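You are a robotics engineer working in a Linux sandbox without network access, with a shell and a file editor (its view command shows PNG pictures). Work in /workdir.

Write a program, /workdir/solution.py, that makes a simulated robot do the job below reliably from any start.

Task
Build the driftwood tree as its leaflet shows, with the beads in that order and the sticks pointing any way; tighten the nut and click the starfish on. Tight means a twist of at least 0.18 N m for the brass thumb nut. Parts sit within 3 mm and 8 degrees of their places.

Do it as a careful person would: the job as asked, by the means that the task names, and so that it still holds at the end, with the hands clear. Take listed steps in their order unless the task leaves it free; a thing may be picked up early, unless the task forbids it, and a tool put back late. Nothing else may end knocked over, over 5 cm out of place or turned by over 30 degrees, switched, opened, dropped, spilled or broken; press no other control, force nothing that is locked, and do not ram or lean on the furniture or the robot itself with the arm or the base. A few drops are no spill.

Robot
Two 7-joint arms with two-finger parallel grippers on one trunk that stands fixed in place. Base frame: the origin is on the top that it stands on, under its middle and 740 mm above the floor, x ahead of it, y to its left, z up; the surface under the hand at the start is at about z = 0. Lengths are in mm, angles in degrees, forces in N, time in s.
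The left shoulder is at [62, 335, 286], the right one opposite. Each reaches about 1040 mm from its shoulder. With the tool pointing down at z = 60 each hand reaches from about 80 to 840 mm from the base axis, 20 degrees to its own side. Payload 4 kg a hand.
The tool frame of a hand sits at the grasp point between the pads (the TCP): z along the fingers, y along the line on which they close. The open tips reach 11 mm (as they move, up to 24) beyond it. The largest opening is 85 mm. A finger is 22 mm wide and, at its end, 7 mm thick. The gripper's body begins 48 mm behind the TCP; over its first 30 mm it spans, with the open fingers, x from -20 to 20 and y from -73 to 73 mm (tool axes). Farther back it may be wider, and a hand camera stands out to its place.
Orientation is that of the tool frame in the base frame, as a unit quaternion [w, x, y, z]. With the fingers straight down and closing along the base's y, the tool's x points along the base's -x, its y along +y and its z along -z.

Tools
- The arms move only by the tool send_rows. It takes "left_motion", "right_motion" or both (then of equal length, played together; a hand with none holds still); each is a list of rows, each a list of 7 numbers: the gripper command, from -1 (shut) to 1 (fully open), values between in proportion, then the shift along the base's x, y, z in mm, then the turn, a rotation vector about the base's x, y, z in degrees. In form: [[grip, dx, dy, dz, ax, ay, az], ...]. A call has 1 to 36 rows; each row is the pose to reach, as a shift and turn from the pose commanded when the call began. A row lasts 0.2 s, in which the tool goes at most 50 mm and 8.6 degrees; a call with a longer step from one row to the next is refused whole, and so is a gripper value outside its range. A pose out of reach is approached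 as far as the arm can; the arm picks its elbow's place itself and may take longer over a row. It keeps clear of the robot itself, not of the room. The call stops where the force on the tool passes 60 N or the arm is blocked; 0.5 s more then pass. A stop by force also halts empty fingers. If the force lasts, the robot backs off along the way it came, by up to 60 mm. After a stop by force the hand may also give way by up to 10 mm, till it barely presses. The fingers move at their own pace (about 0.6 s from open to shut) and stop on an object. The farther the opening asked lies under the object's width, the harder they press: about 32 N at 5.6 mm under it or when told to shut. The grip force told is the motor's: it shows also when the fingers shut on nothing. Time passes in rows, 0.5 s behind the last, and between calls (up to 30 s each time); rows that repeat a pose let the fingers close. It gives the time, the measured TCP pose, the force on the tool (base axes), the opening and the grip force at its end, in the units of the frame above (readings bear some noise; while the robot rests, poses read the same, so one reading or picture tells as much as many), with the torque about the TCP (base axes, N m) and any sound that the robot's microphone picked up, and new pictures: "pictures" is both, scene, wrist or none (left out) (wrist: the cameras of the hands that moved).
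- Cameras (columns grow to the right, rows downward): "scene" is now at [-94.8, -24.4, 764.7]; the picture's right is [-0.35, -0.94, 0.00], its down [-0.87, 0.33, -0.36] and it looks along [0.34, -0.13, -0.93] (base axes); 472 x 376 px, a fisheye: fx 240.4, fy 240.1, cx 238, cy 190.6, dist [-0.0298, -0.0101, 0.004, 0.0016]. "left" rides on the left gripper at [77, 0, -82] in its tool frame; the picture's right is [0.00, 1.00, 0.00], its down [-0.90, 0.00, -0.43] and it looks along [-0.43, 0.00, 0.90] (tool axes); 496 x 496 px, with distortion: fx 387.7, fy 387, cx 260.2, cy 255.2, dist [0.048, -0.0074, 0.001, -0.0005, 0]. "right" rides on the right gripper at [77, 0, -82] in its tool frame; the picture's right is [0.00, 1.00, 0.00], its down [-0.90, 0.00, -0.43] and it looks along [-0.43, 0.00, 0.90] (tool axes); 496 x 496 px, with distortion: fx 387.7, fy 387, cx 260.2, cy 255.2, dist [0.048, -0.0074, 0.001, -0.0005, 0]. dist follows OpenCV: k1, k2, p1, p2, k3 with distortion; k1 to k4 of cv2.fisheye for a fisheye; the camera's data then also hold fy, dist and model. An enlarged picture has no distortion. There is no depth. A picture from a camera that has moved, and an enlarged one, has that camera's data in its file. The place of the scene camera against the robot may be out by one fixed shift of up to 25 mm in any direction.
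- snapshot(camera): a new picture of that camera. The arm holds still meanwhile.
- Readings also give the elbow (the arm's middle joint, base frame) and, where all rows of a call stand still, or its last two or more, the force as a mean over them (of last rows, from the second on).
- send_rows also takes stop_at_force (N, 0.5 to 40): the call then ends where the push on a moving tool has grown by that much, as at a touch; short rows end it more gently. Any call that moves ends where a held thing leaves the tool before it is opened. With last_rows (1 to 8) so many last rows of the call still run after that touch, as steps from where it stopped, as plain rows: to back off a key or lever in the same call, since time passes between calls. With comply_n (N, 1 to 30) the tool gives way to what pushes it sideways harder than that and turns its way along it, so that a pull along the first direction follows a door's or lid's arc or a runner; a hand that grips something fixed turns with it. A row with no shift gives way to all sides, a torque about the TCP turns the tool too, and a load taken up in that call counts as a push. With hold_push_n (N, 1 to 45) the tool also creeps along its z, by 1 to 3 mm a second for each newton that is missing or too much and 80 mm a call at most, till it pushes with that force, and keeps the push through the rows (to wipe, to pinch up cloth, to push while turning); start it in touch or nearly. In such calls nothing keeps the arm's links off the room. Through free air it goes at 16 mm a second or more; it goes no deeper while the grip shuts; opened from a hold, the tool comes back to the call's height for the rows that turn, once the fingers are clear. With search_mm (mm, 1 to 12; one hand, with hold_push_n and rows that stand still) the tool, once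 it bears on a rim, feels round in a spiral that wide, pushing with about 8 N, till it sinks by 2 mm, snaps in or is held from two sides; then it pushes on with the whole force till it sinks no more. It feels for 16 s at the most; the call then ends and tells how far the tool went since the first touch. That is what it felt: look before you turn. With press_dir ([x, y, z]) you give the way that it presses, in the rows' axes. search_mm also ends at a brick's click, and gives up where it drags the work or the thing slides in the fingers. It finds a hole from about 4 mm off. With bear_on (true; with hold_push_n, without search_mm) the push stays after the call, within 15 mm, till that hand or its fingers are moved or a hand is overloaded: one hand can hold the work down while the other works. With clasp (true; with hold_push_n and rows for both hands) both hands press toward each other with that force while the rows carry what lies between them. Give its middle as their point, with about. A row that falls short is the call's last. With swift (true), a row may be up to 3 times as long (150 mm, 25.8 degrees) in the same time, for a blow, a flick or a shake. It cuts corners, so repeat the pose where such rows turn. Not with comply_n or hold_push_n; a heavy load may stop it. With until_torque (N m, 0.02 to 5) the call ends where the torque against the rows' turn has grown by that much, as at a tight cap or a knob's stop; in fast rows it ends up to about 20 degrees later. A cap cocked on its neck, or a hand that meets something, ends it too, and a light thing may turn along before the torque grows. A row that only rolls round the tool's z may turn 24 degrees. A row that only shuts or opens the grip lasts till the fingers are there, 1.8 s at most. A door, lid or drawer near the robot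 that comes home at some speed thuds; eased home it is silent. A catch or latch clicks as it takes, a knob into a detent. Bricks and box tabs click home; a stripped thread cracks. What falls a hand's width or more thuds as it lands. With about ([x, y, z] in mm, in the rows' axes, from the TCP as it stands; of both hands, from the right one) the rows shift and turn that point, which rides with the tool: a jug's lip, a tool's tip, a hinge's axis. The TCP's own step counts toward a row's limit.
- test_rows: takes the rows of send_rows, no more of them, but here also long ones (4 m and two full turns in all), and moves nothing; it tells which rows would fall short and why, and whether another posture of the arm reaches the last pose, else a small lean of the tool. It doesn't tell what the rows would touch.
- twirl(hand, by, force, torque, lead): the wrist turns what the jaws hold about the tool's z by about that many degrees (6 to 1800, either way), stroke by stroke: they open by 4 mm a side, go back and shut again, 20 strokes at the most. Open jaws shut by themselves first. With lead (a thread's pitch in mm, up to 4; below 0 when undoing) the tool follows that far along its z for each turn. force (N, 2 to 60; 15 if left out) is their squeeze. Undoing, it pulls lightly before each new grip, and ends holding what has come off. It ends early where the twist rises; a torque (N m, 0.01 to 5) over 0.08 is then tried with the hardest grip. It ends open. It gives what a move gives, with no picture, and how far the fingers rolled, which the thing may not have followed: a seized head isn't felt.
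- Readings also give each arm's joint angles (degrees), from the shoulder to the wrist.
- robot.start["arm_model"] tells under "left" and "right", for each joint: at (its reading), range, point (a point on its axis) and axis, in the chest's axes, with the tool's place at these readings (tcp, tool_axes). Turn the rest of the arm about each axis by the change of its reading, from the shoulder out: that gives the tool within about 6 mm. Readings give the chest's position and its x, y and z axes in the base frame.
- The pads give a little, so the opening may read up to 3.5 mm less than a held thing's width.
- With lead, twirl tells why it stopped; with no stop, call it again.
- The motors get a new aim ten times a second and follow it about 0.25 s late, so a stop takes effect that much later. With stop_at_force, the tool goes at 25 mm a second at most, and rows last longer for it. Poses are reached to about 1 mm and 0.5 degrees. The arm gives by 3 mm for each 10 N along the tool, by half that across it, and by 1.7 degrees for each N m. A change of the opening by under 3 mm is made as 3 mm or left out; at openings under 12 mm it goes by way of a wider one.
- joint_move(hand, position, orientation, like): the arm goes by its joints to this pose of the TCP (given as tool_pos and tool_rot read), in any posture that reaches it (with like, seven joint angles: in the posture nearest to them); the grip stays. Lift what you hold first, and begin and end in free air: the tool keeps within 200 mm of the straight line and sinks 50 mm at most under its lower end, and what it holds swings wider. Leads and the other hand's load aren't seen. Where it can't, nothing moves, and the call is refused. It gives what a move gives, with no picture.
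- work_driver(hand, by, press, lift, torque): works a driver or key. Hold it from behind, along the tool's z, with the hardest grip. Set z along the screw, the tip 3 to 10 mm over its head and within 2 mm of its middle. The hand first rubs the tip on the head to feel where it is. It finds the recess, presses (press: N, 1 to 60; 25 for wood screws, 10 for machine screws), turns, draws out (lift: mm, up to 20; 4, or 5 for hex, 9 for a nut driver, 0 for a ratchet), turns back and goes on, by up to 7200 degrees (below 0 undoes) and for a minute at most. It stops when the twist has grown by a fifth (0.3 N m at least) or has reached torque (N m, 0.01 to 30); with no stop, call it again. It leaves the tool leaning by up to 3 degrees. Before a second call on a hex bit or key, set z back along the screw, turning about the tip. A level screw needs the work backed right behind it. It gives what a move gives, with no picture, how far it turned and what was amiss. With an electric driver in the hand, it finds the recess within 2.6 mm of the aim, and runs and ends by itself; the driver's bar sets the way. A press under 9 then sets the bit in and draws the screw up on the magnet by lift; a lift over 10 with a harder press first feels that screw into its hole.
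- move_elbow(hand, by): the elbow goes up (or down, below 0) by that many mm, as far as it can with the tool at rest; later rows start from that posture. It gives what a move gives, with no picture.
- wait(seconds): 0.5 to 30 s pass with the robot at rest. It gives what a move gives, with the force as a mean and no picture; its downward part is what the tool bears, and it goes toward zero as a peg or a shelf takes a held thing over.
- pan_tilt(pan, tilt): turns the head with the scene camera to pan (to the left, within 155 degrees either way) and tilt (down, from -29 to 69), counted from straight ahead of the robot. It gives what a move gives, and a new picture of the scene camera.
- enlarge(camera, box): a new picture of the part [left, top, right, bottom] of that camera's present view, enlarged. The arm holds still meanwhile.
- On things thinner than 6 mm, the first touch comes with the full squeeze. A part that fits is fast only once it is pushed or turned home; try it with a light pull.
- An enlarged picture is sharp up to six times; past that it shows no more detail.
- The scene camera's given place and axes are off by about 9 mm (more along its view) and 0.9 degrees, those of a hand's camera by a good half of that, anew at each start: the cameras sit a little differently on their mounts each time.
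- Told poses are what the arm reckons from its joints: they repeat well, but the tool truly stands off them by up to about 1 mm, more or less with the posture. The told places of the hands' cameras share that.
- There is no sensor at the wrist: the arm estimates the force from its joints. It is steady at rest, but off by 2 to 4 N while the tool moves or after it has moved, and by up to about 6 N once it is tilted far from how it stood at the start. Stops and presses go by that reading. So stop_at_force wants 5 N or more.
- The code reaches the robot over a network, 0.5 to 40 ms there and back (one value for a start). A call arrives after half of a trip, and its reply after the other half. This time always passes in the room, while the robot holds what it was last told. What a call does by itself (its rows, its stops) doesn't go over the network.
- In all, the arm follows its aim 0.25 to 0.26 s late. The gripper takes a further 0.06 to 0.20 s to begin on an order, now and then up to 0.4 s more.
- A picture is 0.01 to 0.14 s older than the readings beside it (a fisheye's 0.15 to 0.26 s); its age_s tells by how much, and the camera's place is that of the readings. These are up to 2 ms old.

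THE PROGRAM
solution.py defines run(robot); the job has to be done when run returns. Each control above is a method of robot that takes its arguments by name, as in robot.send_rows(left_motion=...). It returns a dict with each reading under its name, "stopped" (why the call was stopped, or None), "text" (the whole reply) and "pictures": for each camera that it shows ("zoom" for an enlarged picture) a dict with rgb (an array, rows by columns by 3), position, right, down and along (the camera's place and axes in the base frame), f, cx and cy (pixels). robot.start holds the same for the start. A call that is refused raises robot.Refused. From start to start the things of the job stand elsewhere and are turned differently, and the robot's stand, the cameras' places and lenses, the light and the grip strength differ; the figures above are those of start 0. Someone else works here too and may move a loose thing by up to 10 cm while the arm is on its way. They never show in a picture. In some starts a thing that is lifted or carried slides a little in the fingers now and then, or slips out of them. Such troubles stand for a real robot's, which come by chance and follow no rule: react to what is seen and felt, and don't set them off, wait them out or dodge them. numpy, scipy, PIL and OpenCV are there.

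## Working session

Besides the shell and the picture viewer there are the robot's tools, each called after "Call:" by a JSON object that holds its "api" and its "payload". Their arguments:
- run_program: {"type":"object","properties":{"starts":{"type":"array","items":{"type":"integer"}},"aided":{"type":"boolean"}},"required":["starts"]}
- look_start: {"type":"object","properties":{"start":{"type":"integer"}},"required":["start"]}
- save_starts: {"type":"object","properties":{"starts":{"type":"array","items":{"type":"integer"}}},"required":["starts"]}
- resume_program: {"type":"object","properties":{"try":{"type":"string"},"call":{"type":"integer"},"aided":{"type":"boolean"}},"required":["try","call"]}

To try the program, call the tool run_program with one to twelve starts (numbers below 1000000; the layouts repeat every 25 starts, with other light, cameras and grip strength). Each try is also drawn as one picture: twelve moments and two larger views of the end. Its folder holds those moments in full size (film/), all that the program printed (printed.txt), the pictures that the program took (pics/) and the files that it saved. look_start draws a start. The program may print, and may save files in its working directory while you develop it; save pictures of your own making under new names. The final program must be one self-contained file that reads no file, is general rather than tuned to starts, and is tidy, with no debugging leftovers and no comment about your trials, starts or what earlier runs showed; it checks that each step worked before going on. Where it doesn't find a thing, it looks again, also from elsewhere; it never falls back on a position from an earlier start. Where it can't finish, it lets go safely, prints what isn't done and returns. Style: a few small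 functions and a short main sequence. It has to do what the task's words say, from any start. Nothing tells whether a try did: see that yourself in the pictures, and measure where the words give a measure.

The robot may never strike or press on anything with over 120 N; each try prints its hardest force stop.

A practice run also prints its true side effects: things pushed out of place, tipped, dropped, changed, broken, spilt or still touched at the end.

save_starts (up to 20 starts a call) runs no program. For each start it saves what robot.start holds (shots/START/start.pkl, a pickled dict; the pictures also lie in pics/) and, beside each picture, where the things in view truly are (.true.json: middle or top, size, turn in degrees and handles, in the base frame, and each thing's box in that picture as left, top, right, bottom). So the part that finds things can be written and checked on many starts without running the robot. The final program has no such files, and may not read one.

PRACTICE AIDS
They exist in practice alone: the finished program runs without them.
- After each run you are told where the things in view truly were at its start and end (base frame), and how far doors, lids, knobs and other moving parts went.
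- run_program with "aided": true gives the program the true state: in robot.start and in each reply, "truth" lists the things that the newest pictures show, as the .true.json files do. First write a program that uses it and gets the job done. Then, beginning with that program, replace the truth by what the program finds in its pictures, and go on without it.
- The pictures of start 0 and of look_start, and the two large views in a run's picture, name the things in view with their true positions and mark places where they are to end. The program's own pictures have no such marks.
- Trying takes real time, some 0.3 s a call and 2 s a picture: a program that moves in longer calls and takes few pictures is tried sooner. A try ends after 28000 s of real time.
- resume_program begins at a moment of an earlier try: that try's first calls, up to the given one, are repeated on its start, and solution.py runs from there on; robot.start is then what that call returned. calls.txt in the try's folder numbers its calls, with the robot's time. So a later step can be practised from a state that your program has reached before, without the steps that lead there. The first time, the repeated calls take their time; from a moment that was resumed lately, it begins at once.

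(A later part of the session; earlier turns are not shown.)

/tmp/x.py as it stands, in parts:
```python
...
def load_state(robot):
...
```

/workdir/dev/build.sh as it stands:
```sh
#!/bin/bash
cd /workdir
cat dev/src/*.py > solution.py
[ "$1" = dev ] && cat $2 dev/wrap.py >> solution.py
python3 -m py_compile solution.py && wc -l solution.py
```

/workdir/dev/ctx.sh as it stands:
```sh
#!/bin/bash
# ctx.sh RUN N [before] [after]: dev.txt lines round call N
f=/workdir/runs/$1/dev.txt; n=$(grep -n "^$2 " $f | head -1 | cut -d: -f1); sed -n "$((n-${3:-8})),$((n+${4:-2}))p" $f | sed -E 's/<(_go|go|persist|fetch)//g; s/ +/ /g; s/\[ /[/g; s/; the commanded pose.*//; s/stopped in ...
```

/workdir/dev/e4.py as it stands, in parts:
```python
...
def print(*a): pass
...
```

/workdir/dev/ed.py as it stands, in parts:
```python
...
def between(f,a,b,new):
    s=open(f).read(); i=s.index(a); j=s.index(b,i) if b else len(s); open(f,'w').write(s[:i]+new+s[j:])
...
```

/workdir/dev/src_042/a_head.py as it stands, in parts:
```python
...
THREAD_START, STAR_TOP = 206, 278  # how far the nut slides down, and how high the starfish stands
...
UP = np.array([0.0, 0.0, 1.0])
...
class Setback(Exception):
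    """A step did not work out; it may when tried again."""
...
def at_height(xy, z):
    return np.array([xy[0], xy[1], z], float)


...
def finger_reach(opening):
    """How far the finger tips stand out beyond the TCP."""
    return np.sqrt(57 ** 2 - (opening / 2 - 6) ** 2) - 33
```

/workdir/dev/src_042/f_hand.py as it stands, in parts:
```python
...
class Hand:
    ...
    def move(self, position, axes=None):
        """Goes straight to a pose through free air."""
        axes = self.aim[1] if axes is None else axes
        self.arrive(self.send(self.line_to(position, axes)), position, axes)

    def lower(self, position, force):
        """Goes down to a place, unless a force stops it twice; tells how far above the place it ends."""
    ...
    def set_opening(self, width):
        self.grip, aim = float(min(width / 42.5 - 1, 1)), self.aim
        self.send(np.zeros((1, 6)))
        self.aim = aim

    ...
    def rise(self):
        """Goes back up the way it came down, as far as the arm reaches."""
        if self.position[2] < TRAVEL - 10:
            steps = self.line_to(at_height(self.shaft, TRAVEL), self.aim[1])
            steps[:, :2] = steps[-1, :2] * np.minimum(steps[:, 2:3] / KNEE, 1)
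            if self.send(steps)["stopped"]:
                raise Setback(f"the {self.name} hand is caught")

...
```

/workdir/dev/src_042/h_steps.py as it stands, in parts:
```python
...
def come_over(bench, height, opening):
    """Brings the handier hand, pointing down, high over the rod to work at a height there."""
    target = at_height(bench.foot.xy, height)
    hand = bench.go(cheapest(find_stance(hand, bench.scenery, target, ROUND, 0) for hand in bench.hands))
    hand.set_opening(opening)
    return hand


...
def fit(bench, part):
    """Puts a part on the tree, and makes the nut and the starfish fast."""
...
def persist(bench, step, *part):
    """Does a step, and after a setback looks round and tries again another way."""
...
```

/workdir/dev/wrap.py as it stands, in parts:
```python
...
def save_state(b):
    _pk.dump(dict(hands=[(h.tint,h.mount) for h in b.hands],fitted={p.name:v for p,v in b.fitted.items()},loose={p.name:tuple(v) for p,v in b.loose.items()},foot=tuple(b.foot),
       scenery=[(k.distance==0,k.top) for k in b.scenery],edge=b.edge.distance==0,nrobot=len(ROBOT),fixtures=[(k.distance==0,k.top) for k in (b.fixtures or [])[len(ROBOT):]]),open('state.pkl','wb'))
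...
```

```bash
cd /workdir; cat dev/x.sh; cat dev/e_star.py; cat dev/wrap.py; W=170 dev/ctx.sh 042_start407 489 14 14; ls runs | tail -20
```

```text
#!/bin/bash
# x.sh extra.py RUN : dev build with RUN's state.pkl embedded
cd /workdir
python3 - "$1" "$2" <<'P'
import sys,zlib,base64
b=base64.b64encode(zlib.compress(open(f'runs/{sys.argv[2]}/state.pkl','rb').read())).decode()
open('/tmp/x.py','w').write(f'''
_S="{b}"
def load_state(robot):
    import zlib,base64,pickle
    s=pickle.loads(zlib.decompress(base64.b64decode(_S))); P={{p.name:p for p in ORDER}}
    if 'left' not in robot.start.get('pictures',{{}}) or 'right' not in robot.start['pictures']:
        robot.start['pictures']={{n:robot.snapshot(camera=n)['pictures'][n] for n in ('left','right')}}
    b=Bench(robot)
    for h,(t,m) in zip(b.hands,s['hands']):
        h.tint,h.mount=t,m
        if h.opening<70: h.grip=h.opening/42.5-1
    b.fitted={{P[k]:v for k,v in s['fitted'].items()}}; b.loose={{P[k]:Place(*v) for k,v in s['loose'].items()}}; b.foot=Place(*s['foot'])
    b.scenery=ROBOT+[Block(m,t) for m,t in s['scenery'][s.get('nrobot',3):]]; b.edge=Block(s['edge'],0); b.fixtures=ROBOT+[Block(m,t) for m,t in s['fixtures']] if 'fixtures' in s else b.scenery+[b.edge]
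    return b
'''+open(sys.argv[1]).read())
P
dev/build.sh dev /tmp/x.py
def run(robot):
    b=load_state(robot); b.loose.pop(STAR,None); b.fitted.pop(STAR,None)
    for h in b.hands: h.rise()
    recover(b,STAR)
    try: persist(b,fit,STAR)
    except Setback as e: print('Stopped',e)
    persist(b,withdraw); save_state(b)


# ---- dev wrapper
import pickle as _pk, traceback as _tb, sys as _sys, time as _time
QUIET=globals().get("QUIET",False); _LOG=[]; _OUT=open('dev.txt','w')
np.set_printoptions(suppress=True,linewidth=300)
def dbg(*a): _OUT.write(' '.join(str(np.round(x,1)) if isinstance(x,(float,np.ndarray)) else str(x) for x in a)+'\n'); _OUT.flush()
_N=[0]
def _chain():
    f=_sys._getframe(2); n=[]
    while f and len(n)<5:
        if f.f_code.co_name not in('do','send','_do','_look','_run','run','<module>','<listcomp>'): n.append(f.f_code.co_name)
        if f.f_code.co_name=='_run': break
        f=f.f_back
    return '<'.join(n)
_do0=Hand.do
def _do(self,control,**k):
    _N[0]+=1; r0=[None]; note=self.note
    def n2(r): r0[0]=r; note(r)
    self.note=n2
    try: return _do0(self,control,**k)
    finally:
        del self.note; r=r0[0]
        if r is None: dbg(_N[0],_chain(),'REFUSED')
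        else:
            ex=[l for l in r['text'].split('\n') if not l.startswith(('left_','right_','time','chest','head')) and 'joints allow' not in l]
            dbg(_N[0],self.name[0],_chain(),'t',r['time'],self.position,'w',float(self.opening),'F',self.force,'q',np.round(self.joints).astype(int),' | '.join(ex)[:400])
Hand.do=_do
_look0=Hand.look
def _look(self,*a):
    _N[0]+=1; v=_look0(self,*a)
    _LOG.append(dict(n=_N[0],tag=_chain(),hand=self.name,picture=v.picture,pose=v.pose,opening=v.opening,tint=self.tint,mount=self.mount.copy(),args=a,load=None if self.load is None else (self.load.part.name,self.load.origin.tilt,self.load.point)))
    return v
Hand.look=_look
_go0=Bench.go
def _go(self,st):
    dbg('   stance',st.hand.name,'cost',float(st.cost),'head',float(st.heading),'tilt',st.tilt,st.position,np.round(st.top.joints).astype(int)); return _go0(self,st)
Bench.go=_go
_init0=Setback.__init__
def _init(self,*a): _init0(self,*a); dbg('   SETBACK',*a); (_N[0]<0 or not QUIET) and print(_N[0],*a)
Setback.__init__=_init
def save_state(b):
    _pk.dump(dict(hands=[(h.tint,h.mount) for h in b.hands],fitted={p.name:v for p,v in b.fitted.items()},loose={p.name:tuple(v) for p,v in b.loose.items()},foot=tuple(b.foot),
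       scenery=[(k.distance==0,k.top) for k in b.scenery],edge=b.edge.distance==0,nrobot=len(ROBOT),fixtures=[(k.distance==0,k.top) for k in (b.fixtures or [])[len(ROBOT):]]),open('state.pkl','wb'))
_real_run=run
def _run(robot):
    try: _real_run(robot)
    except Exception: print(_tb.format_exc()[-250:]); dbg(_tb.format_exc())
    finally: _pk.dump(_LOG,open('log.pkl','wb'))
run=_run
037_start364
037_start366
037_start369
037_start372
038_start334
039_start334
040_start350
041_start350
042_start402
042_start404
042_start405
042_start406
042_start407
042_start411
042_start415
042_start417
042_start418
042_start420
042_start422
042_start423sed: invalid option -- '1'
Usage: sed [OPTION]... {script-only-if-no-other-script} [input-file]...

  -n, --quiet, --silent
                 suppress automatic printing of pattern space
      --debug
                 annotate program execution
  -e script, --expression=script
                 add the script to the commands to be executed
  -f script-file, --file=script-file
                 add the contents of script-file to the commands to be executed
  --follow-symlinks
                 follow symlinks when processing in place
  -i[SUFFIX], --in-place[=SUFFIX]
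                 edit files in place (makes backup if SUFFIX supplied)
  -l N, --line-length=N
                 specify the desired line-wrap length for the 'l' command
  --posix
                 disable all GNU extensions.
  -E, -r, --regexp-extended
                 use extended regular expressions in the script
                 (for portability use POSIX -E).
  -s, --separate
                 consider files as separate rather than as a single,
                 continuous long stream.
      --sandbox
                 operate in sandbox mode (disable e/r/w commands).
  -u, --unbuffered
                 load minimal amounts of data from the input files and flush
                 the output buffers more often
  -z, --null-data
                 separate lines by NUL characters
      --help     display this help and exit
      --version  output version information and exit

If no -e, --expression, -f, or --file option is given, then the first
non-option argument is taken as the sed script to interpret.  All
remaining arguments are names of input files; if no input files are
specified, then the standard input is read.

GNU sed home page: <https://www.gnu.org/software/sed/>.
General help using GNU software: <https://www.gnu.org/gethelp/>.
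```

```bash
cd /workdir; cat dev/src/e_plan.py; cat dev/src/b_view.py
```

```text
# ---------------------------------------------------------------- planning

SHOULDER, UPPER_ARM, FOREARM, HAND_LENGTH, ARM_RADIUS = np.array([62.0, 335.0, 286.0]), 421, 314, 310, 55
CAMERA_PLACE, CAMERA_AXES = np.array([77, 0, -82]), np.array([[0, 1, 0], [-0.903, 0, -0.43], [-0.43, 0, 0.903]])
JOINT_SIGNS = {1: np.array([-1, 1, 1, 1, 1, 1, 1]), -1: np.array([1, 1, -1, 1, -1, 1, -1])}
JOINT_LIMITS = np.array([175, 126, 175, 145, 130, 117, 175])
SWIVELS = np.arange(-75, 76, 15)
BOWS = np.random.default_rng(0).normal(size=(300, 7)) * np.outer(np.linspace(0, 1, 300), [1, 1, 1, 1, 0, 1, 0])
TRAVEL = 360      # height of the TCP on the way from one place to another
KNEE = 150        # on this last stretch down, the hand may come in at a slant
THREAD_TILT = 50  # so the rod passes the camera, which then looks down through a held part's hole
Posture = namedtuple("Posture", "position axes joints")
Arm = namedtuple("Arm", "position axes joints points motion")
Stance = namedtuple("Stance", "cost hand heading tilt position top")


def normalise(vectors):
    return vectors / np.linalg.norm(vectors, axis=-1, keepdims=True)


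def ball_joint(rotation):
    """The three angles of a shoulder or wrist that give a rotation."""
    return np.degrees([np.arctan2(rotation[..., 1, 2], rotation[..., 0, 2]),
                       np.arccos(np.clip(rotation[..., 2, 2], -1, 1)),
                       np.arctan2(rotation[..., 2, 1], -rotation[..., 2, 0])])


def solve_arm(side, wrist, axes, swivel):
    """Joint angles for places of the wrist, tool axes and swivels of the elbow from on top."""
    shoulder, swivel = SHOULDER * [1, side, 1], np.radians(swivel)[..., None]
    span, way = apart(wrist, shoulder)[..., None], normalise(wrist - shoulder)
    high = normalise(UP - way[..., 2:] * way)
    out = high * np.cos(swivel) + np.cross(way, high) * np.sin(swivel)
    ahead = np.clip((UPPER_ARM ** 2 - FOREARM ** 2 + span ** 2) / (2 * span * UPPER_ARM), -1, 1)
    upper, hinge = way * ahead + out * np.sqrt(1 - ahead ** 2), np.cross(out, way)
    fore = normalise(wrist - shoulder - UPPER_ARM * upper)
    upper_axes, fore_axes = (np.stack([np.cross(hinge, link), hinge, link], axis=-1) for link in (upper, fore))
    pan, lean, roll = ball_joint(upper_axes)
    back, bend = abs(pan) + abs(roll) > 180, np.degrees(np.arccos(np.clip((upper * fore).sum(axis=-1), -1, 1)))
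    joints = [wrap(pan + 180 * back), np.where(back, -lean, lean), wrap(roll + 180 * back), bend,
              *ball_joint(np.swapaxes(fore_axes, -1, -2) @ axes * [-1, -1, 1])]
    return np.stack(joints, axis=-1) * JOINT_SIGNS[side]


def follow_arm(side, joints):
    """For joint angles: the tool's pose, points along the arm, and the tool's motion by each joint."""
    angles = np.moveaxis(joints * JOINT_SIGNS[side], -1, 0)
    links = list(accumulate(map(turn, "zyzyzyz", angles), np.matmul))
    shoulder, axes = SHOULDER * [1, side, 1], links[6] * [-1, -1, 1]
    elbow = shoulder + UPPER_ARM * links[2][..., 2]
    wrist = elbow + FOREARM * links[3][..., 2]
    position = wrist + HAND_LENGTH * axes[..., 2]
    points = [elbow + (end - elbow) * share for end, shares in ((wrist, (0, 0.25, 0.5, 0.75)), (shoulder, (0.2, 0.35)))
              for share in shares]
    hinges = np.stack([link[..., 2 - k % 2] for k, link in enumerate(links)], axis=-2) * JOINT_SIGNS[side][:, None]
    levers = np.stack([position - centre for centre in [shoulder] * 3 + [elbow] + [wrist] * 3], axis=-2)
    motion = np.concatenate([np.cross(hinges, levers), hinges], axis=-1)
    return Arm(position, axes, joints, np.stack(points, axis=-2), motion)


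def steer(side, arm, position, axes):
    """The arm after the least turn of its joints that takes the tool to a pose near by, as rows do."""
    error = np.concatenate([position - arm.position, np.cross(arm.axes, axes, axis=-2).sum(axis=-1) / 2], axis=-1)
    square = np.swapaxes(arm.motion, -1, -2) @ arm.motion + 1e-6 * np.eye(6)
    return follow_arm(side, arm.joints + np.degrees(arm.motion @ np.linalg.solve(square, error[..., None]))[..., 0])


def joint_margin(joints):
    """Degrees to spare before a limit, a straight elbow or a straight wrist."""
    spare = (JOINT_LIMITS - abs(joints)).min(axis=-1)
    return np.minimum.reduce([spare, joints[..., 3] - 15, joints[..., 5] - 10])


def hand_spheres(opening):
    """The hand as spheres in the tool frame: rows of x, y, z and radius."""
    half, tip = opening / 2, finger_reach(opening)
    left = np.array([[6, half + 4, tip - 5, 5], [-6, half + 4, tip - 5, 5], [4, half + 6, tip - 20, 8],
                     [-4, half + 6, tip - 20, 8], [0, half + 10, -16, 13], [0, 0.4 * half + 32, -52, 23],
                     [0, 22, -75, 25], [-40, 3, -95, 21], [82, 18, -97, 24], [45, 12, -150, 42]])
    middle = [[0, 0, -105, 42]] + [[0, 0, z, 49] for z in (-160, -210, -260, -310)]
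    return np.vstack([left, left * [1, -1, 1, 1], middle])


class Block:
    """Something in the way: an outline or a mask of the map's cells, between two heights."""

    def __init__(self, shape, top, bottom=-np.inf):
        mask = shape if shape.dtype == bool else map_mask(shape)
        self.distance = MAP_STEP * cv2.distanceTransform(np.uint8(~mask), cv2.DIST_L2, 5).clip(0, 999)
        self.top, self.bottom = top, bottom


def post(xy, radius, *heights):
    return Block(xy + radius * unit(np.arange(0, 360, 15)), *heights)


ROBOT = [post((-10, 0), 55, 900)] + [
    post(SHOULDER[:2] * [1, side], *size) for side in (1, -1) for size in ((55, 400), (75, 350, 220))]
TABLE_TOP = Block(np.ones((MAP_CELLS,) * 2, bool), 30)
BEHIND = Block(corners(np.array([-300, 0]), 0, 300, 2000), np.inf)
OTHER_ARM = {side: [post(SHOULDER[:2] * [1, -side], 75, 800, 220),
                    Block(corners(np.array([-230, -400 * side]), 0, 400, 800), np.inf, 400)] for side in (1, -1)}


def clearance(blocks, centres, radii):
    """The least gap between the blocks and spheres listed along the last axis."""
    cells, z = map_cells(centres[..., :2]), centres[..., 2]
    gaps = [np.hypot(b.distance[cells[..., 0], cells[..., 1]], z - z.clip(b.bottom, b.top)) for b in blocks]
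    return (np.min(gaps, axis=0) - radii).min(axis=-1)


def penalty(spare, scale):
    return np.where(spare > 0, np.exp(-np.maximum(spare, 0) / scale), np.inf)


def grasp_point(part, tilt):
    """Where the middle of a held part's underside is in the tool frame; the fingers just clear the table."""
    off_middle = 11 * tilt / THREAD_TILT
    lift = 1.2 + (11 - abs(off_middle)) * np.sin(np.radians(abs(tilt)))
    return np.array([-off_middle, 0, finger_reach(part.width - 2)]) - lift * (UP @ attitude(0, tilt))


def spine(part, middle, headings):
    """Points along a level part, at places and headings."""
    along = unit(headings)[..., None, :] * np.linspace(-0.5, 0.5, 11)[:, None] * (part.length - part.width)
    return middle[..., None, :] + along @ np.eye(2, 3)


def room_for(blocks, part, middle, headings):
    return clearance(blocks, spine(part, middle, headings), part.width / 2 + 3)


def hand_gap(blocks, spheres, places, axes):
    return clearance(blocks, places[..., None, :] + spheres[:, :3] @ np.swapaxes(axes, -1, -2), spheres[:, 3])


def find_stance(hand, blocks, target, headings, tilt, point=np.zeros(3), openings=(85, 85), bias=0, swerve=(0, 0)):
    """The easiest posture in which a point of the tool comes down on a target, from above or by a swerve."""
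    headings, blocks = np.asarray(headings, float), blocks + OTHER_ARM[hand.side]
    axes = attitude(headings, tilt)
    position = target - axes @ point
    places = np.linspace(np.maximum(position, [-np.inf, -np.inf, TRAVEL]), position, 8)
    places[..., :2] += np.minimum((places - position)[..., 2:] / KNEE, 1) * swerve
    gap = np.minimum(hand_gap(blocks, hand_spheres(openings[0]), places[:-1], axes).min(axis=0),
                     hand_gap(blocks, hand_spheres(openings[1]), position, axes))
    failures = sum((abs(wrap(headings - old.heading)) < 40) & (apart(position, old.position) < 40) for old in hand.shunned)
    bias = bias + np.minimum(2 * penalty(gap, 8) + 0.3 * penalty(gap, 30), 10 + 10 * penalty(gap + 8, 4)) + 0.6 * failures ** 2
    top = solve_arm(hand.side, (places[0] - HAND_LENGTH * axes[..., 2])[:, None], axes[:, None], SWIVELS)
    arms = list(accumulate(places[1:], lambda arm, place: steer(hand.side, arm, place[:, None], axes[:, None]),
                           initial=follow_arm(hand.side, top)))
    joints, points = np.array([arm.joints for arm in arms]), np.array([arm.points for arm in arms])
    cost = (bias[:, None] + penalty(joint_margin(joints).min(axis=0), 12) + (SWIVELS / 150) ** 2
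            + penalty(45 - abs(np.diff(joints, axis=0)).max(axis=(0, -1)), 10)
            + penalty(clearance(blocks, points, ARM_RADIUS).min(axis=0), 30)
            + abs(top - hand.joints)[..., 3:].max(axis=-1) / 500)
    best, swivel = np.unravel_index(np.argmin(cost), cost.shape)
    return Stance(cost[best, swivel], hand, headings[best], tilt, position[best],
                  Posture(places[0, best], axes[best], top[best, swivel]))


def hopping_way(hand, blocks, goal):
    """Postures on the way to a goal: all joints turn evenly, some in a bow that keeps hand and load clear."""
    spheres = hand_spheres(hand.opening)
    if hand.load:
        part, point, _, origin = hand.load
        load = point + spine(part, np.zeros(3), 0) @ attitude(0, origin.tilt)
        spheres = np.vstack([spheres, np.c_[load, np.full(len(load), part.width)]])
    share, blocks = np.linspace(0, 1, 15)[1:-1, None], blocks + OTHER_ARM[hand.side] + [TABLE_TOP]
    for bows in (20 * BOWS, 45 * BOWS, 80 * BOWS):
        joints = hand.joints + share * (goal.joints - hand.joints) + np.sin(np.pi * share) * bows[:, None]
        places, axes, _, points, _ = follow_arm(hand.side, joints)
        gap = np.minimum(hand_gap(blocks + [BEHIND], spheres, places, axes), clearance(blocks, points, ARM_RADIUS - 15))
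        cost = (penalty(gap, 25) + penalty(joint_margin(joints), 4)).sum(axis=1) + apart(bows, 0) / 100
        if cost.min() < np.inf:
            best = np.argmin(cost)
            return [Posture(*posture) for posture in zip(places[best], axes[best], joints[best])]
    raise Setback("the arm finds no free way")

# ---------------------------------------------------------------- pictures

def log_colours(rgb):
    """Per pixel: log(red / green), log(blue / green) and log brightness."""
    logs = np.log(cv2.GaussianBlur(rgb.astype(np.float32), (0, 0), 0.6) + 4)
    return np.dstack([logs[..., 0] - logs[..., 1], logs[..., 2] - logs[..., 1], logs.mean(axis=2)])


def table_tint(pictures):
    """The table's colour in one camera's pictures: it is the bluest large area."""
    tints = np.concatenate([log_colours(p["rgb"])[::4, ::4, :2].reshape(-1, 2) for p in pictures])
    blueness = tints[:, 1] - tints[:, 0]
    tint = np.median(tints[blueness > np.percentile(blueness, 80)], axis=0)
    for _ in range(3):
        tint = np.median(tints[apart(tints, tint) < 0.07], axis=0)
    return tint


class View:
    """A hand camera's picture with the tool's pose; mount is the camera's shift and turn."""

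    def __init__(self, picture, pose, opening, tint=(0, 0), mount=np.zeros(6)):
        self.picture, self.pose, self.opening = picture, pose, opening
        self.adjust(tint, mount)

    def adjust(self, tint, mount):
        told = np.column_stack([self.picture[k] for k in ("right", "down", "along")])
        self.origin = self.picture["position"] + told @ mount[:3]
        self.axes = told @ Rotation.from_rotvec(mount[3:], degrees=True).as_matrix()
        self.tint = np.float32([*tint, 0])
        return self

    def pixel(self, points):
        camera, local = self.picture, (points - self.origin) @ self.axes
        depth = np.maximum(local[..., 2], 1)
        x, y = np.clip(local[..., 0] / depth, -1.2, 1.2), np.clip(local[..., 1] / depth, -1.2, 1.2)
        k1, k2, p1, p2 = camera.get("dist", np.zeros(4))[:4]
        r2 = x * x + y * y
        gain = 1 + k1 * r2 + k2 * r2 * r2 + 2 * p1 * y + 2 * p2 * x
        return np.stack([camera["cx"] + camera["f"] * (x * gain + p2 * r2),
                         camera["cy"] + camera.get("fy", camera["f"]) * (y * gain + p1 * r2)], axis=-1)

    def slide(self, point, z):
        """The point at height z on the line of sight through the given one."""
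        return self.origin + (point - self.origin) * (z - self.origin[2]) / (point[2] - self.origin[2])

    def behind_fingers(self, points):
        position, axes = self.pose
        eye, rays = (self.origin - position) @ axes, (points - self.origin) @ axes
        hidden = False
        for face in (12, -12):
            hit = eye + rays * ((face - eye[0]) / np.minimum(rays[..., :1], -1e-3))
            hidden |= (hit[..., 2] < finger_reach(self.opening) + 4) & (abs(hit[..., 1]) > self.opening / 2 - 2)
        return hidden

    def colours(self, points):
        """Tint and brightness at a grid of points; NaN where the picture does not reach."""
        pixels = self.pixel(points).astype(np.float32)
        return cv2.remap(log_colours(self.picture["rgb"]) - self.tint, pixels, None, cv2.INTER_LINEAR,
                         borderValue=(np.nan,) * 3)


class Patch:
    """What a view shows of a level square, as if from straight above; rows run along x."""

    def __init__(self, view, centre, half, step, fingers=False):
        ticks = np.arange(-half, half + step / 2, step)
        self.view, self.step, self.z = view, step, centre[2]
        self.corner = centre[:2] + ticks[0]
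        points = np.stack(np.meshgrid(ticks, ticks, [0], indexing="ij"), axis=-1)[:, :, 0] + centre
        self.colours = view.colours(points)
        self.seen = np.isfinite(self.colours[..., 0]) & (fingers | ~view.behind_fingers(points))
        self.colours[~self.seen] = np.nan
        self.tint, self.light = self.colours[..., :2], self.colours[..., 2]

    def like(self, tint, tolerance):
        return apart(self.tint, tint) < tolerance

    def xy(self, cell):
        return self.corner + self.step * np.asarray(cell, float)

    def sample(self, layer, xy):
        cells = np.clip(np.rint((xy - self.corner) / self.step).astype(int), 0, len(layer) - 1)
        return layer[cells[..., 0], cells[..., 1]]

    def smooth(self, layer, sigma):
        return cv2.GaussianBlur(np.float32(layer), (0, 0), sigma / self.step)

    def offsets(self, half):
        """The level offsets of the cells of a template."""
        count = int(half / self.step)
        return np.moveaxis(np.mgrid[-count:count + 1, -count:count + 1], 0, -1) * self.step

    def peak(self, score):
        """Where a score is highest, to a fraction of a cell, and its value there."""
        row, column = np.unravel_index(np.argmax(score[1:-1, 1:-1]), np.subtract(score.shape, 2))
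        near = score[row:row + 3, column:column + 3]
        nudge = [(a - c) / min(2 * (a - 2 * b + c), -1e-9) for a, b, c in (near[:, 1], near[1])]
        return self.xy(np.array([row, column]) + 1 + np.clip(nudge, -1, 1)), float(near[1, 1])


def template_score(layer, inside, outside):
    """At each cell: the layer's mean under one mask less its mean under the other."""
    kernel = inside / inside.sum() - outside / outside.sum()
    return cv2.filter2D(np.float32(layer), -1, np.float32(kernel), borderType=cv2.BORDER_REPLICATE)
```

```bash
cd /workdir; cat dev/ctx.sh; grep -n "^4[6-9][0-9] \|^50[0-9] " runs/042_start407/dev.txt | cut -c1-210; cat dev/t_off.py; cd dev; python3 t_off.py 042
```

```text
#!/bin/bash
# ctx.sh RUN N [before] [after]: dev.txt lines round call N
f=/workdir/runs/$1/dev.txt; n=$(grep -n "^$2 " $f | head -1 | cut -d: -f1); sed -n "$((n-${3:-8})),$((n+${4:-2}))p" $f | sed -E 's/<(_go|go|persist|fetch)//g; s/ +/ /g; s/\[ /[/g; s/; the commanded pose.*//; s/stopped in row ([0-9]+) \([a-z]+ hand\): /R\1 /; s/the force on the tool changed by as much as was asked/TOUCH/; s/ t [0-9.]+//' | cut -c1-${W:-170}
470:460 r set_opening<pick<fetch<thread<fit t 969.5 [ 265.  -229.2  359.7] w 85.2 F [ 0.6 -0.9 -0.6] q [-64  16 -56 108 -26  95 130] 
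471:461 r move<pick<fetch<thread<fit t 971.5 [ 265.2 -229.1  174.1] w 85.2 F [-0.1  0.7 -0.3] q [-51  39 -47 124 -15  60 135] 
472:463 r move<pick<fetch<thread<fit t 973.0 [ 269.4 -228.2   68.9] w 85.2 F [ 1.3 -1.2  0.1] q [-40  55 -39 121  -4  49 136] 
473:465 r set_opening<pick<fetch<thread<fit t 974.2 [ 269.6 -228.4   68.8] w 49.2 F [ 1.3 -0.8 -0.1] q [-40  55 -39 121  -4  49 136] 
474:466 r move<pick<fetch<thread<fit t 975.0 [ 269.9 -228.3   54.2] w 49.2 F [ 1.6 -0.6 -0.9] q [-40  58 -38 121  -3  48 137] 
475:467 r lower<pick<fetch<thread<fit t 976.7 [ 269.5 -228.3   24.7] w 49.2 F [-0.1  0.2  0.1] q [-38  62 -36 120  -1  44 137] 
476:468 r set_opening<pick<fetch<thread<fit t 978.4 [ 269.6 -228.3   24.7] w 33.2 F [-0.2  0.2  0.3] q [-38  62 -36 120  -1  44 137] 
477:469 r rise<pick<fetch<thread<fit t 981.5 [ 265.2 -229.4  359.9] w 32.8 F [ 1.6 -0.2 -1.7] q [-57  20 -57 104 -22  97 129] 
479:470 r hop<swing<go<_go<locate_rod t 983.7 [ 286.5 -205.2  363.4] w 32.8 F [ 1.7 -1.2 -1. ] q [-47  16 -49 101 -24  96 102] 
480:471 r hop<swing<go<_go<locate_rod t 985.8 [ 294.2 -170.2  373.6] w 32.8 F [ 1.1 -0.1 -0.1] q [-37  12 -43  99 -28  94  74] 
481:472 r hop<swing<go<_go<locate_rod t 987.9 [ 300.  -138.2  384.3] w 32.8 F [ 0.4  0.9 -0.6] q [-29   9 -37  98 -31  92  47] 
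482:473 r hop<swing<go<_go<locate_rod t 990.0 [ 307.5 -108.6  394.1] w 32.8 F [ 0.4 -1.8 -1.3] q [-17   8 -28  97 -35  91  19] 
483:474 r hop<swing<go<_go<locate_rod t 992.2 [318.7 -81.9 394.5] w 32.8 F [ 0.3 -0.8 -0.4] q [ -9  10 -21  96 -38  89  -9] 
484:475 r hop<swing<go<_go<locate_rod t 994.3 [332.8 -54.3 383.3] w 32.8 F [-0.5 -0.3 -0.2] q [  3  13 -11  96 -42  87 -36] 
485:476 r hop<swing<go<_go<locate_rod t 996.4 [346.2 -24.6 359.8] w 32.8 F [ 0.1 -0.4  0.9] q [ 16  17   0  95 -45  86 -64] 
486:477 r move<locate_rod<thread<fit<persist t 997.7 [330.6   1.5 295.1] w 32.8 F [-0.4 -0.9  0.4] q [ 18  20  -1 103 -48  74 -58] 
488:479 r move<start_on_rod<thread<fit<persist t 998.7 [347.1 -24.4 269.6] w 32.8 F [ 1.  -0.5  0.6] q [ 15  23   0 104 -47  74 -53] 
489:480 r move<start_on_rod<thread<fit<persist t 999.5 [346.  -24.2 255.4] w 32.8 F [ 1.1 -1.1 -0.3] q [ 15  24   0 106 -48  73 -51] 
490:481 r lower<start_on_rod<thread<fit<persist t 1000.8 [346.7 -25.3 248. ] w 32.8 F [ 0.3 -2.2 -1.3] q [ 15  25   0 106 -48  72 -50] stopped in row 1 (right hand): the force on the tool changed by as much as 
491:482 r lower<start_on_rod<thread<fit<persist t 1001.9 [346.9 -24.9 248.5] w 32.8 F [0.8 0.7 0.2] q [ 15  25   0 106 -48  72 -50] stopped in row 1 (right hand): the force on the tool changed by as much as was
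492:483 r start_on_rod<thread<fit<persist t 1004.3 [346.3 -26.1 242.5] w 32.8 F [0.8 0.1 2.2] q [ 14  26  -1 107 -49  71 -48] the right tool went since the first touch: [-0.5, -1.2, -5.9] | stopped in row 1 (ri
493:484 r lower<thread<fit<persist t 1005.4 [346.4 -26.2 242.4] w 32.8 F [ 0.7 -0.4  0.3] q [ 14  26  -1 107 -49  71 -47] stopped in row 1 (right hand): the force on the tool changed by as much as was asked; th
494:485 r lower<thread<fit<persist t 1006.5 [346.4 -26.3 242.2] w 32.8 F [ 0.1 -0.6  1.4] q [ 14  26  -1 107 -49  71 -46] stopped in row 1 (right hand): the force on the tool changed by as much as was asked; th
496:486 r set_opening<let_go<thread<fit<persist t 1007.6 [346.2 -26.  241.1] w 63.2 F [ 1.1  1.2 -2.6] q [ 14  26  -1 107 -48  71 -47] 
497:487 r move<thread<fit<persist t 1008.6 [359.  -48.6 264.1] w 63.2 F [1.4 0.4 0.1] q [ 12  25   0 104 -46  77 -49] 
498:488 r rise<thread<fit<persist t 1009.9 [350.5 -32.7 359.2] w 63.2 F [ 0.9 -0.6 -0.4] q [ 14  17   0  95 -45  86 -62] 
501:490 r hop<swing<park<go<_go t 1014.9 [ 329.8 -560.4  460. ] w 63.2 F [-0.3  0.2 -0.9] q [ -9 -14  31  94  -1  75  20] 
502:491 l hop<swing<go<_go<come_over t 1018.2 [338.8 -11.8 360.2] w 48.8 F [-0.1  0.8 -0.1] q [50 18 -1 75  1 87  9] 
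503:492 l set_opening<come_over<click_on<fit<persist t 1019.4 [339.  -11.7 360. ] w 0.0 F [-0.2  0.8  0. ] q [50 18 -1 75  1 87  9] 
504:493 l move<click_on<fit<persist t 1020.3 [339.  -11.3 313.7] w 0.0 F [-0.8  0.6 -0.9] q [50 19 -2 83  1 79  9] 
505:494 l lower<click_on<fit<persist t 1022.4 [339.6 -12.2 294.2] w 0.0 F [-1.1  1.1 -0.7] q [49 19 -2 86  0 75  9] stopped in row 2 (left hand): the force on the tool changed by as much as was asked; the comma
506:495 l lower<click_on<fit<persist t 1023.7 [339.1 -11.7 293.9] w 0.0 F [-1.4  0.8 -1.9] q [49 19 -2 86  0 75  9] stopped in row 1 (left hand): the force on the tool changed by as much as was asked; the comma
507:496 l lower<click_on<fit<persist t 1024.7 [341.5 -10.1 286.1] w 0.0 F [2.6 2.6 5.7] q [49 19 -2 87  1 74  9] 
508:497 l lower<click_on<fit<persist t 1025.4 [341.6  -9.9 285.8] w 0.0 F [2.7 2.9 4.8] q [49 19 -2 87  1 74  9] 
510:498 l set_opening<let_go<free_hands<recover<persist t 1026.8 [343.5  -9.  286.4] w 16.4 F [ 3.   2.2 -0.3] q [49 19 -2 87  1 74  9] 
511:499 l rise<free_hands<recover<persist t 1027.9 [338.4 -11.1 360.2] w 16.0 F [ 0.4  0.7 -2.7] q [49 18 -3 76  1 87  9] 
512:500 l set_opening<tour<survey<recover<persist t 1029.3 [338.5 -11.1 360. ] w 84.8 F [ 0.2  0.8 -2.3] q [49 18 -3 76  1 87  9] 
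514:501 l hop<swing<go<_go<tour t 1032.4 [230.  329.9 449.6] w 84.8 F [-1.4  1.3 -0.9] q [ -5 -36   8 106  -8  88  31] 
516:503 l hop<swing<go<_go<tour t 1036.6 [200.2 120.4 450.1] w 84.8 F [-0.6  1.5 -0.3] q [ 31 -24 -25 100   4  82 -36] 
518:505 l hop<swing<go<_go<tour t 1038.7 [430.5  70.5 450. ] w 84.8 F [-1.4  1.6 -1.1] q [ 37   2  -4  84   9  71 -22] 
520:507 l hop<swing<go<_go<tour t 1041.5 [429.9 321.  450.2] w 84.8 F [-0.5  0.6 -0.7] q [ 39 -13  36  95   0  72  17] 
522:509 l hop<swing<go<_go<tour t 1044.9 [379.8 560.4 450.2] w 84.8 F [-1.6  1.  -1.1] q [ 53 -10  96  84 -12  84  64] 
import re,glob,sys,numpy as np
for f in sorted(glob.glob('/workdir/runs/%s*/dev.txt'%sys.argv[1])):
    out=[];st=''
    for l in open(f):
        m=re.match(r'\s+stance (\w)\w+ cost \S+ head (\S+) tilt (\S+)',l)
        if m: st='%s%d'%(m[1],float(m[2]))
        m=re.match(r'\s+rod off (\S+) (\S+)',l)
        if m: out.append('%s:%.1f'%(st,np.hypot(float(m[1]),float(m[2]))))
    print(f.split('/')[-2][9:],*out)
402 r135:1.7 r135:0.2 r135:0.3 r135:0.5 r135:0.2 r135:0.2 r135:0.3 r135:0.1 l240:1.3 r135:1.4 r135:0.1 r105:0.5 l45:1.5
404 l30:1.4 r120:0.3 r135:0.4 r120:0.3 r120:0.2 l240:2.5 r150:2.6 r120:0.1 l225:2.2 l240:0.4 r120:2.1 l180:1.1 l60:1.4
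405 l15:0.2 r120:0.6 l15:0.8 r120:0.8 r150:0.7 r120:0.4 r165:0.3 r120:0.3 r330:1.0 l240:2.3 l225:0.2 r300:1.7 r300:0.4
406 r135:1.6 r135:0.2 r135:0.4 r135:0.2 r135:0.1 r135:0.4 l225:1.7 l225:0.6 r135:1.6 r120:0.4 r135:0.3 r120:0.4 r135:0.4 r300:1.9
407 l240:1.1 r120:3.9 r105:0.6 r120:0.4 l255:3.5 l240:0.0 l240:0.3 l240:0.2 l240:0.4 l240:0.2 l240:0.1 r285:2.1 r300:0.1
411 l210:1.0 l210:0.4 r180:1.8 r150:0.9 r150:0.7 r150:0.4 r150:0.1 r150:0.1 l210:1.8 l210:0.9 l210:1.0 r60:2.0 r330:0.9
415 r120:1.6 l240:1.7 l345:0.9 r120:1.9 l330:1.7 r315:1.1 l225:1.3 l255:0.2 l240:0.5 r120:2.0 r120:0.1 r135:1.3 r150:0.6
417 l330:0.5 l315:0.2 r75:1.2 r75:0.2 l255:1.2 r270:1.3 l255:1.5 r270:1.7 l255:1.7 r75:1.1 l255:1.1 r60:1.0 r255:2.0
418 r120:2.6 l240:2.8 l255:0.4 l30:1.5 r120:2.8 r120:0.3 r105:0.5 r120:0.6 l255:3.2 r345:0.4 l255:0.3 l180:1.1 l195:2.6
420 l30:1.2 r120:2.4 r150:0.5 r120:0.6 r120:0.4 r120:0.4 l240:2.1 r120:2.3 l240:2.6 l240:0.7 r120:1.9 l195:0.9 l60:0.7
422 l240:1.9 r135:2.8 l225:2.0 r135:2.4 l240:2.5 r135:2.2 r150:0.3 r135:1.1 l225:2.6 r135:2.2 l225:2.1 l195:0.8 r315:0.8
423 l195:1.9 l195:0.4 l195:0.1 l195:0.3 r165:1.6 r150:0.6 r165:0.3 l195:2.2 r150:1.8 r150:0.2 l195:1.9 l165:0.8 r330:2.4
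```

```bash
cd /workdir; cat > dev/e_click.py <<'E'
def click_on(bench):
    top = at_height(bench.foot.xy, STAR_TOP - 9 + finger_reach(9))
    for force in (18, 26, 34):
        hand = come_over(bench, top[2], 40)
        hand.move(top + 20 * UP)
        if hand.lower(top, 8) < 3:
            hand.set_opening(0)
            print('pinch', hand.opening, hand.force, np.round(hand.position,1))
            hand.lower(top - 12 * UP, force)
            print('push', force, hand.opening, hand.force, np.round(hand.position,1), hand.heard)
            hand.set_opening(40)
        hand.rise()
        if any("snap" in listener.heard for listener in bench.hands):
            return
        hand.shunned.append(bench.tried[-1])
    raise Setback("the starfish does not click")

def run(robot):
    b=load_state(robot)
    print(b.foot)
    for h in b.hands:
        if h.position[2] < 340: h.set_opening(20); h.rise()
    try: click_on(b)
    except Setback as e: print('Stopped',e)
    persist(b,withdraw); save_state(b)
E
dev/x.sh dev/e_click.py 042_start407; ls runs/042_start407
```

```text
1305 solution.py
calls.txt
dev.txt
film
film.png
log.pkl
pics
printed.txt
solution.py
state.pkl
```

Call:
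{"api": "resume_program", "payload": {"try": "042_start407", "call": 497}}

```text
start 407: the program ran to its end; ended at 1044 s after 16 calls; force stops 0; side effects: none; picture: runs/043_start407/film.png
truly, at the start (base frame, mm): stone foot middle [337.0, -13.0, 114.0], turned -104.0 degrees; longest driftwood stick middle [446.0, 344.0, 8.0], turned 80.0 degrees; green sea glass bead middle [435.0, -378.0, 6.0], turned 90.0 degrees; long driftwood stick middle [304.0, -226.0, 8.0], turned -90.0 degrees; blue sea glass bead middle [445.0, -299.0, 6.0], turned -37.0 degrees; longish driftwood stick middle [206.0, 204.0, 8.0], turned 64.0 degrees; shortish driftwood stick middle [192.0, -83.0, 8.0], turned 85.0 degrees; brown sea glass bead middle [223.0, -258.0, 6.0], turned 5.0 degrees; short driftwood stick middle [342.0, 181.0, 8.0], turned 130.0 degrees; teal sea glass bead middle [470.0, -63.0, 6.0], turned -92.0 degrees; shortest driftwood stick middle [301.0, 339.0, 8.0], turned -25.0 degrees; brass thumb nut middle [489.0, -170.0, 6.0], turned 87.0 degrees; starfish topper middle [402.0, -221.0, 8.0], turned 75.0 degrees; driftwood tree leaflet middle [608.0, 77.0, 133.0], turned -89.0 degrees
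truly, at the end (base frame, mm): stone foot middle [337.0, -13.0, 114.0], turned -104.0 degrees; longest driftwood stick middle [336.0, -12.0, 52.0], turned -120.0 degrees; long driftwood stick middle [337.0, -12.0, 80.0], turned -75.0 degrees; blue sea glass bead middle [337.0, -13.0, 94.0], turned -6.0 degrees; longish driftwood stick middle [337.0, -11.0, 108.0], turned 74.0 degrees; shortish driftwood stick middle [338.0, -13.0, 136.0], turned -120.0 degrees; brown sea glass bead middle [336.0, -13.0, 150.0], turned 36.0 degrees; short driftwood stick middle [337.0, -12.0, 164.0], turned 60.0 degrees; teal sea glass bead middle [337.0, -12.0, 178.0], turned -140.0 degrees; shortest driftwood stick middle [337.0, -11.0, 192.0], turned 59.0 degrees; brass thumb nut middle [337.0, -13.0, 205.0], turned 98.0 degrees; starfish topper middle [337.0, -13.0, 247.0], turned -150.0 degrees; palm trunk middle [260.0, 545.0, 37.0], turned -90.0 degrees; palm trunk middle [260.0, 485.0, 37.0], turned -90.0 degrees
Place(xy=array([338.90491697, -11.38145736]), heading=78)
pinch 4.0 [-0.6  0.6 -0.4] [339.2 -11.1 292.6]
push 18 4.0 [-2.5 -0.2  0.3] [337.1 -12.3 293.3] snap
```

Call:
{"api": "resume_program", "payload": {"try": "042_start407", "call": 489}}

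```text
start 407: the program ran to its end; ended at 1032 s after 14 calls; force stops 0; side effects: none; picture: runs/044_start407/film.png
truly, at the start (base frame, mm): stone foot middle [337.0, -13.0, 114.0], turned -104.0 degrees; longest driftwood stick middle [446.0, 344.0, 8.0], turned 80.0 degrees; green sea glass bead middle [435.0, -378.0, 6.0], turned 90.0 degrees; long driftwood stick middle [304.0, -226.0, 8.0], turned -90.0 degrees; blue sea glass bead middle [445.0, -299.0, 6.0], turned -37.0 degrees; longish driftwood stick middle [206.0, 204.0, 8.0], turned 64.0 degrees; shortish driftwood stick middle [192.0, -83.0, 8.0], turned 85.0 degrees; brown sea glass bead middle [223.0, -258.0, 6.0], turned 5.0 degrees; short driftwood stick middle [342.0, 181.0, 8.0], turned 130.0 degrees; teal sea glass bead middle [470.0, -63.0, 6.0], turned -92.0 degrees; shortest driftwood stick middle [301.0, 339.0, 8.0], turned -25.0 degrees; brass thumb nut middle [489.0, -170.0, 6.0], turned 87.0 degrees; starfish topper middle [402.0, -221.0, 8.0], turned 75.0 degrees; driftwood tree leaflet middle [608.0, 77.0, 133.0], turned -89.0 degrees
truly, at the end (base frame, mm): stone foot middle [337.0, -13.0, 114.0], turned -104.0 degrees; longest driftwood stick middle [336.0, -12.0, 52.0], turned -120.0 degrees; long driftwood stick middle [337.0, -12.0, 80.0], turned -75.0 degrees; longish driftwood stick middle [337.0, -11.0, 108.0], turned 74.0 degrees; shortish driftwood stick middle [338.0, -13.0, 136.0], turned -120.0 degrees; short driftwood stick middle [337.0, -12.0, 164.0], turned 60.0 degrees; shortest driftwood stick middle [337.0, -11.0, 192.0], turned 59.0 degrees; brass thumb nut middle [337.0, -13.0, 205.0], turned 98.0 degrees; starfish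 topper middle [337.0, -13.0, 247.0], turned -150.0 degrees; palm trunk middle [260.0, 545.0, 37.0], turned -90.0 degrees; palm trunk middle [260.0, 485.0, 37.0], turned -90.0 degrees
Place(xy=array([338.90491697, -11.38145736]), heading=78)
pinch 5.6 [-1.1  0.4 -1.5] [339.2 -11.2 293.1]
push 18 5.2 [-2.2 -1.4 -0.6] [337.3 -12.5 291.2] snap
```

```bash
cd /workdir; for r in runs/042_*; do echo $r $(grep -m1 "tops_the_tree\|top share starfish" $r/dev.txt | cut -c1-40) $(grep -m1 "set_opening<come_over<click_on" $r/dev.txt | cut -d' ' -f1-2) $(grep "lower<click_on" $r/dev.txt | head -3| sed -E 's/.*t [0-9.]+ \[([^]]*)\].*F (\[[^]]*\]).*\]/\1/' | cut -c1-22 | tr '\n' '|'); done; cut -c1-200 runs/043_start407/dev.txt
```

```text
runs/042_start402 top share starfish 98.6 482 r 316.8 -27.7 301.8 hear|316.7 -27.9 301.8 stop|
runs/042_start404 top share starfish 95.8 522 r 344.6 -49.2 300.6 hear|344.8 -49.1 300.6 stop|
runs/042_start405 top share starfish 95.8 461 r 342.5 -53.1 301.2 hear|342.3 -52.8 301.1 stop|
runs/042_start406 top share starfish 95.8 634 l 309.6 -46. 300.6 hear|309.5 -46. 300.4 stop|
runs/042_start407 top share starfish 95.8 492 l 339.6 -12.2 294.2 stop|339.1 -11.7 293.9 stop|341.5 -10.1 286.1 |
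runs/042_start411 top share starfish 94.4 515 r 208.1 -70.1 301.3 hear|207.9 -71. 301.2 stop|
runs/042_start415 top share starfish 93.1 487 r 391. -84.2 301.7 hear|391. -83.8 301.2 stop|
runs/042_start417 top share starfish 94.4 512 r 408.1 -378.7 301.5 h| 407.6 -378.9 301.5 s|
runs/042_start418 top share starfish 97.2 445 r 396.9 -12.9 301.3 hear|395.8 -13.3 301.5 stop|
runs/042_start420 top share starfish 98.6 449 r 349. -2.8 299.4 hear|348.7 -3.3 299.5 stop|
runs/042_start422 top share starfish 95.8 496 l 277. 11.5 302.1 hear|276.8 11.7 301.7 stop|
runs/042_start423 top share starfish 100.0 469 l 168.8 106. 301.1 hear|168.5 106.5 301.1 stop|
1 l set_opening t 1027.2 [343.3  -9.  286.3] w 20.8 F [ 2.7  2.8 -0.3] q [49 19 -2 87  1 74  9] 
2 l rise t 1028.3 [338.  -10.9 356.4] w 20.0 F [-0.9  1.5 -0.9] q [49 17 -3 76  1 86  9] 
   stance left cost 0.1 head 300.0 tilt 0 [338.9 -11.4 293. ] [51 18  0 75  0 87  9]
3 r hop<swing<park<go<_go t 1029.2 [ 330.  -560.2  459.9] w 63.2 F [ 0.3  0.1 -1.4] q [ -9 -14  31  94  -1  74  20] 
4 l hop<swing<go<_go<come_over t 1030.0 [339.2 -10.9 359.9] w 20.0 F [-1.2  1.4 -1.1] q [49 18 -3 76  1 87  9] 
5 l set_opening<come_over<click_on t 1031.1 [339.4 -11.9 359.6] w 40.0 F [-1.3  1.6 -0.8] q [49 18 -3 76  1 87  9] 
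6 l move<click_on t 1032.1 [338.9 -11.4 312.9] w 40.0 F [-1.8  1.1 -1.3] q [48 18 -3 83  1 78  9] 
7 l lower<click_on t 1033.4 [339.2 -11.1 292.6] w 40.0 F [-0.7  0.6 -0.5] q [48 19 -3 86  1 75  8] 
8 l set_opening<click_on t 1034.5 [339.2 -11.1 292.6] w 4.0 F [-0.6  0.6 -0.4] q [48 19 -3 86  1 75  8] 
9 l lower<click_on t 1035.8 [337.7 -12.1 293.3] w 4.0 F [-3.3 -0.2  1.1] q [48 19 -3 86  1 75  8] heard: snap | stopped in row 1 (left hand): the force on the tool changed by as much as was asked; the
10 l lower<click_on t 1037.1 [337.1 -12.3 293.3] w 4.0 F [-2.5 -0.2  0.3] q [48 19 -4 86  1 75  8] stopped in row 1 (left hand): the force on the tool changed by as much as was asked; the commanded po
11 l set_opening<click_on t 1038.2 [339.1 -11.2 293.1] w 40.0 F [-0.5  0.4 -0.6] q [48 19 -3 86  1 75  9] 
12 l rise<click_on t 1039.4 [339.9 -10.9 360.1] w 40.0 F [ 0.4  1.4 -1.4] q [48 18 -4 75  1 87  8] 
13 l set_opening<let_go<free_hands<withdraw<persist t 1040.3 [339.9 -11.  360. ] w 56.0 F [ 0.4  1.4 -0.9] q [48 18 -4 75  1 87  8] 
14 l hop<swing<park<withdraw<persist t 1043.6 [329.6 560.1 459.8] w 56.0 F [-1.   0.8  1.1] q [ -8 -14  31  94  -2  75  21] 
```

```bash
cd /workdir; cat > dev/edit1.py <<'E'
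from ed import *
between(H,'def click_on(bench):','def fit(bench, part):','''def click_on(bench):
    """Pinches the starfish's top arm, which sets it upright, and pushes it home till it clicks."""
    pinch = at_height(bench.foot.xy, STAR_TOP - 9 + finger_reach(9))
    for force in (18, 26, 34):
        hand = come_over(bench, pinch[2], 40)
        hand.move(pinch + 20 * UP)
        if hand.lower(pinch, 8) < 3:
            hand.set_opening(0)
            hand.lower(pinch - 12 * UP, force)
            hand.set_opening(40)
        hand.rise()
        if any("snap" in listener.heard for listener in bench.hands):
            return
        hand.shunned.append(bench.tried[-1])
    raise Setback("the starfish does not click")


''')
E
cat dev/ed.py; python3 dev/edit1.py; grep -n -A22 "^def click_on" dev/src/h_steps.py; dev/build.sh dev; ls shots | head -3; cat shots/0/pics/000_scene.true.json 2>/dev/null | head -c 2500
```

```text
def sub(f,a,b):
    s=open(f).read(); assert s.count(a)==1,(f,a,s.count(a)); open(f,'w').write(s.replace(a,b))
def between(f,a,b,new):
    s=open(f).read(); i=s.index(a); j=s.index(b,i) if b else len(s); open(f,'w').write(s[:i]+new+s[j:])
A,B,C,D,E,F,G,H,Z=['/workdir/dev/src/'+n+'.py' for n in 'a_head b_view c_find d_table e_plan f_hand g_bench h_steps z_run'.split()]
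330:def click_on(bench):
331-    """Pinches the starfish's top arm, which sets it upright, and pushes it home till it clicks."""
332-    pinch = at_height(bench.foot.xy, STAR_TOP - 9 + finger_reach(9))
333-    for force in (18, 26, 34):
334-        hand = come_over(bench, pinch[2], 40)
335-        hand.move(pinch + 20 * UP)
336-        if hand.lower(pinch, 8) < 3:
337-            hand.set_opening(0)
338-            hand.lower(pinch - 12 * UP, force)
339-            hand.set_opening(40)
340-        hand.rise()
341-        if any("snap" in listener.heard for listener in bench.hands):
342-            return
343-        hand.shunned.append(bench.tried[-1])
344-    raise Setback("the starfish does not click")
345-
346-
347-def fit(bench, part):
348-    """Puts a part on the tree, and makes the nut and the starfish fast."""
349-    if part not in bench.fitted:
350-        thread(bench, part)
351-    if part is NUT:
352-        tighten(bench)
1271 solution.py
0
1
10
{"time_s": 0.0, "things": [{"name": "stone foot", "centre": [306.0, -57.0, 114.0], "size": [125.0, 125.0, 227.0], "yaw": -87.0, "tilt": 0, "foot_top_z": [0.0, 227.0], "box": [188, 124, 231, 183]}, {"name": "longest driftwood stick", "centre": [452.0, 123.0, 8.0], "size": [225.0, 28.0, 16.0], "yaw": -81.0, "tilt": 0, "foot_top_z": [0.0, 16.0], "box": [131, 132, 181, 161]}, {"name": "green sea glass bead", "centre": [451.0, -472.0, 6.0], "size": [24.0, 24.0, 12.0], "yaw": -167.0, "tilt": 0, "foot_top_z": [0.0, 12.0]}, {"name": "long driftwood stick", "centre": [175.0, -268.0, 8.0], "size": [196.0, 28.0, 16.0], "yaw": 85.0, "tilt": 0, "foot_top_z": [0.0, 16.0], "box": [251, 164, 302, 184]}, {"name": "longish driftwood stick", "centre": [190.0, 49.0, 8.0], "size": [166.0, 30.0, 16.0], "yaw": -97.0, "tilt": 0, "foot_top_z":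 [0.0, 16.0], "box": [168, 192, 214, 209]}, {"name": "white sea glass bead", "centre": [436.0, -225.0, 6.0], "size": [24.0, 24.0, 12.0], "yaw": 9.0, "tilt": 0, "foot_top_z": [0.0, 12.0]}, {"name": "shortish driftwood stick", "centre": [352.0, -302.0, 8.0], "size": [133.0, 29.0, 16.0], "yaw": 152.0, "tilt": 0, "foot_top_z": [0.0, 16.0], "box": [261, 118, 271, 147]}, {"name": "short driftwood stick", "centre": [350.0, 241.0, 8.0], "size": [106.0, 28.0, 16.0], "yaw": -74.0, "tilt": 0, "foot_top_z": [0.0, 16.0], "box": [121, 169, 145, 187]}, {"name": "shortest driftwood stick", "centre": [152.0, 192.0, 8.0], "size": [75.0, 29.0, 16.0], "yaw": 46.0, "tilt": 0, "foot_top_z": [0.0, 16.0], "box": [146, 216, 166, 229]}, {"name": "brass thumb nut", "centre": [465.0, -66.0, 6.0], "size": [27.0, 27.0, 11.0], "yaw": 88.0, "tilt": 0, "foot_top_z": [0.0, 11.0]}, {"name": "starfish topper", "centre": [521.0, -385.0, 8.0], "size": [53.0, 24.0, 62.0], "yaw": -97.0, "tilt": 97, "foot_top_z": [-7.0, 24.0], "box": [263, 91, 273, 103]}, {"name": "driftwood tree leaflet", "centre": [637.0, -60.0, 133.0], "size": [420.0, 193.0, 265.0], "yaw": -89.0, "tilt": 0, "foot_top_z": [0.0, 265.0], "box": [117, 34, 241, 135]}]}
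```

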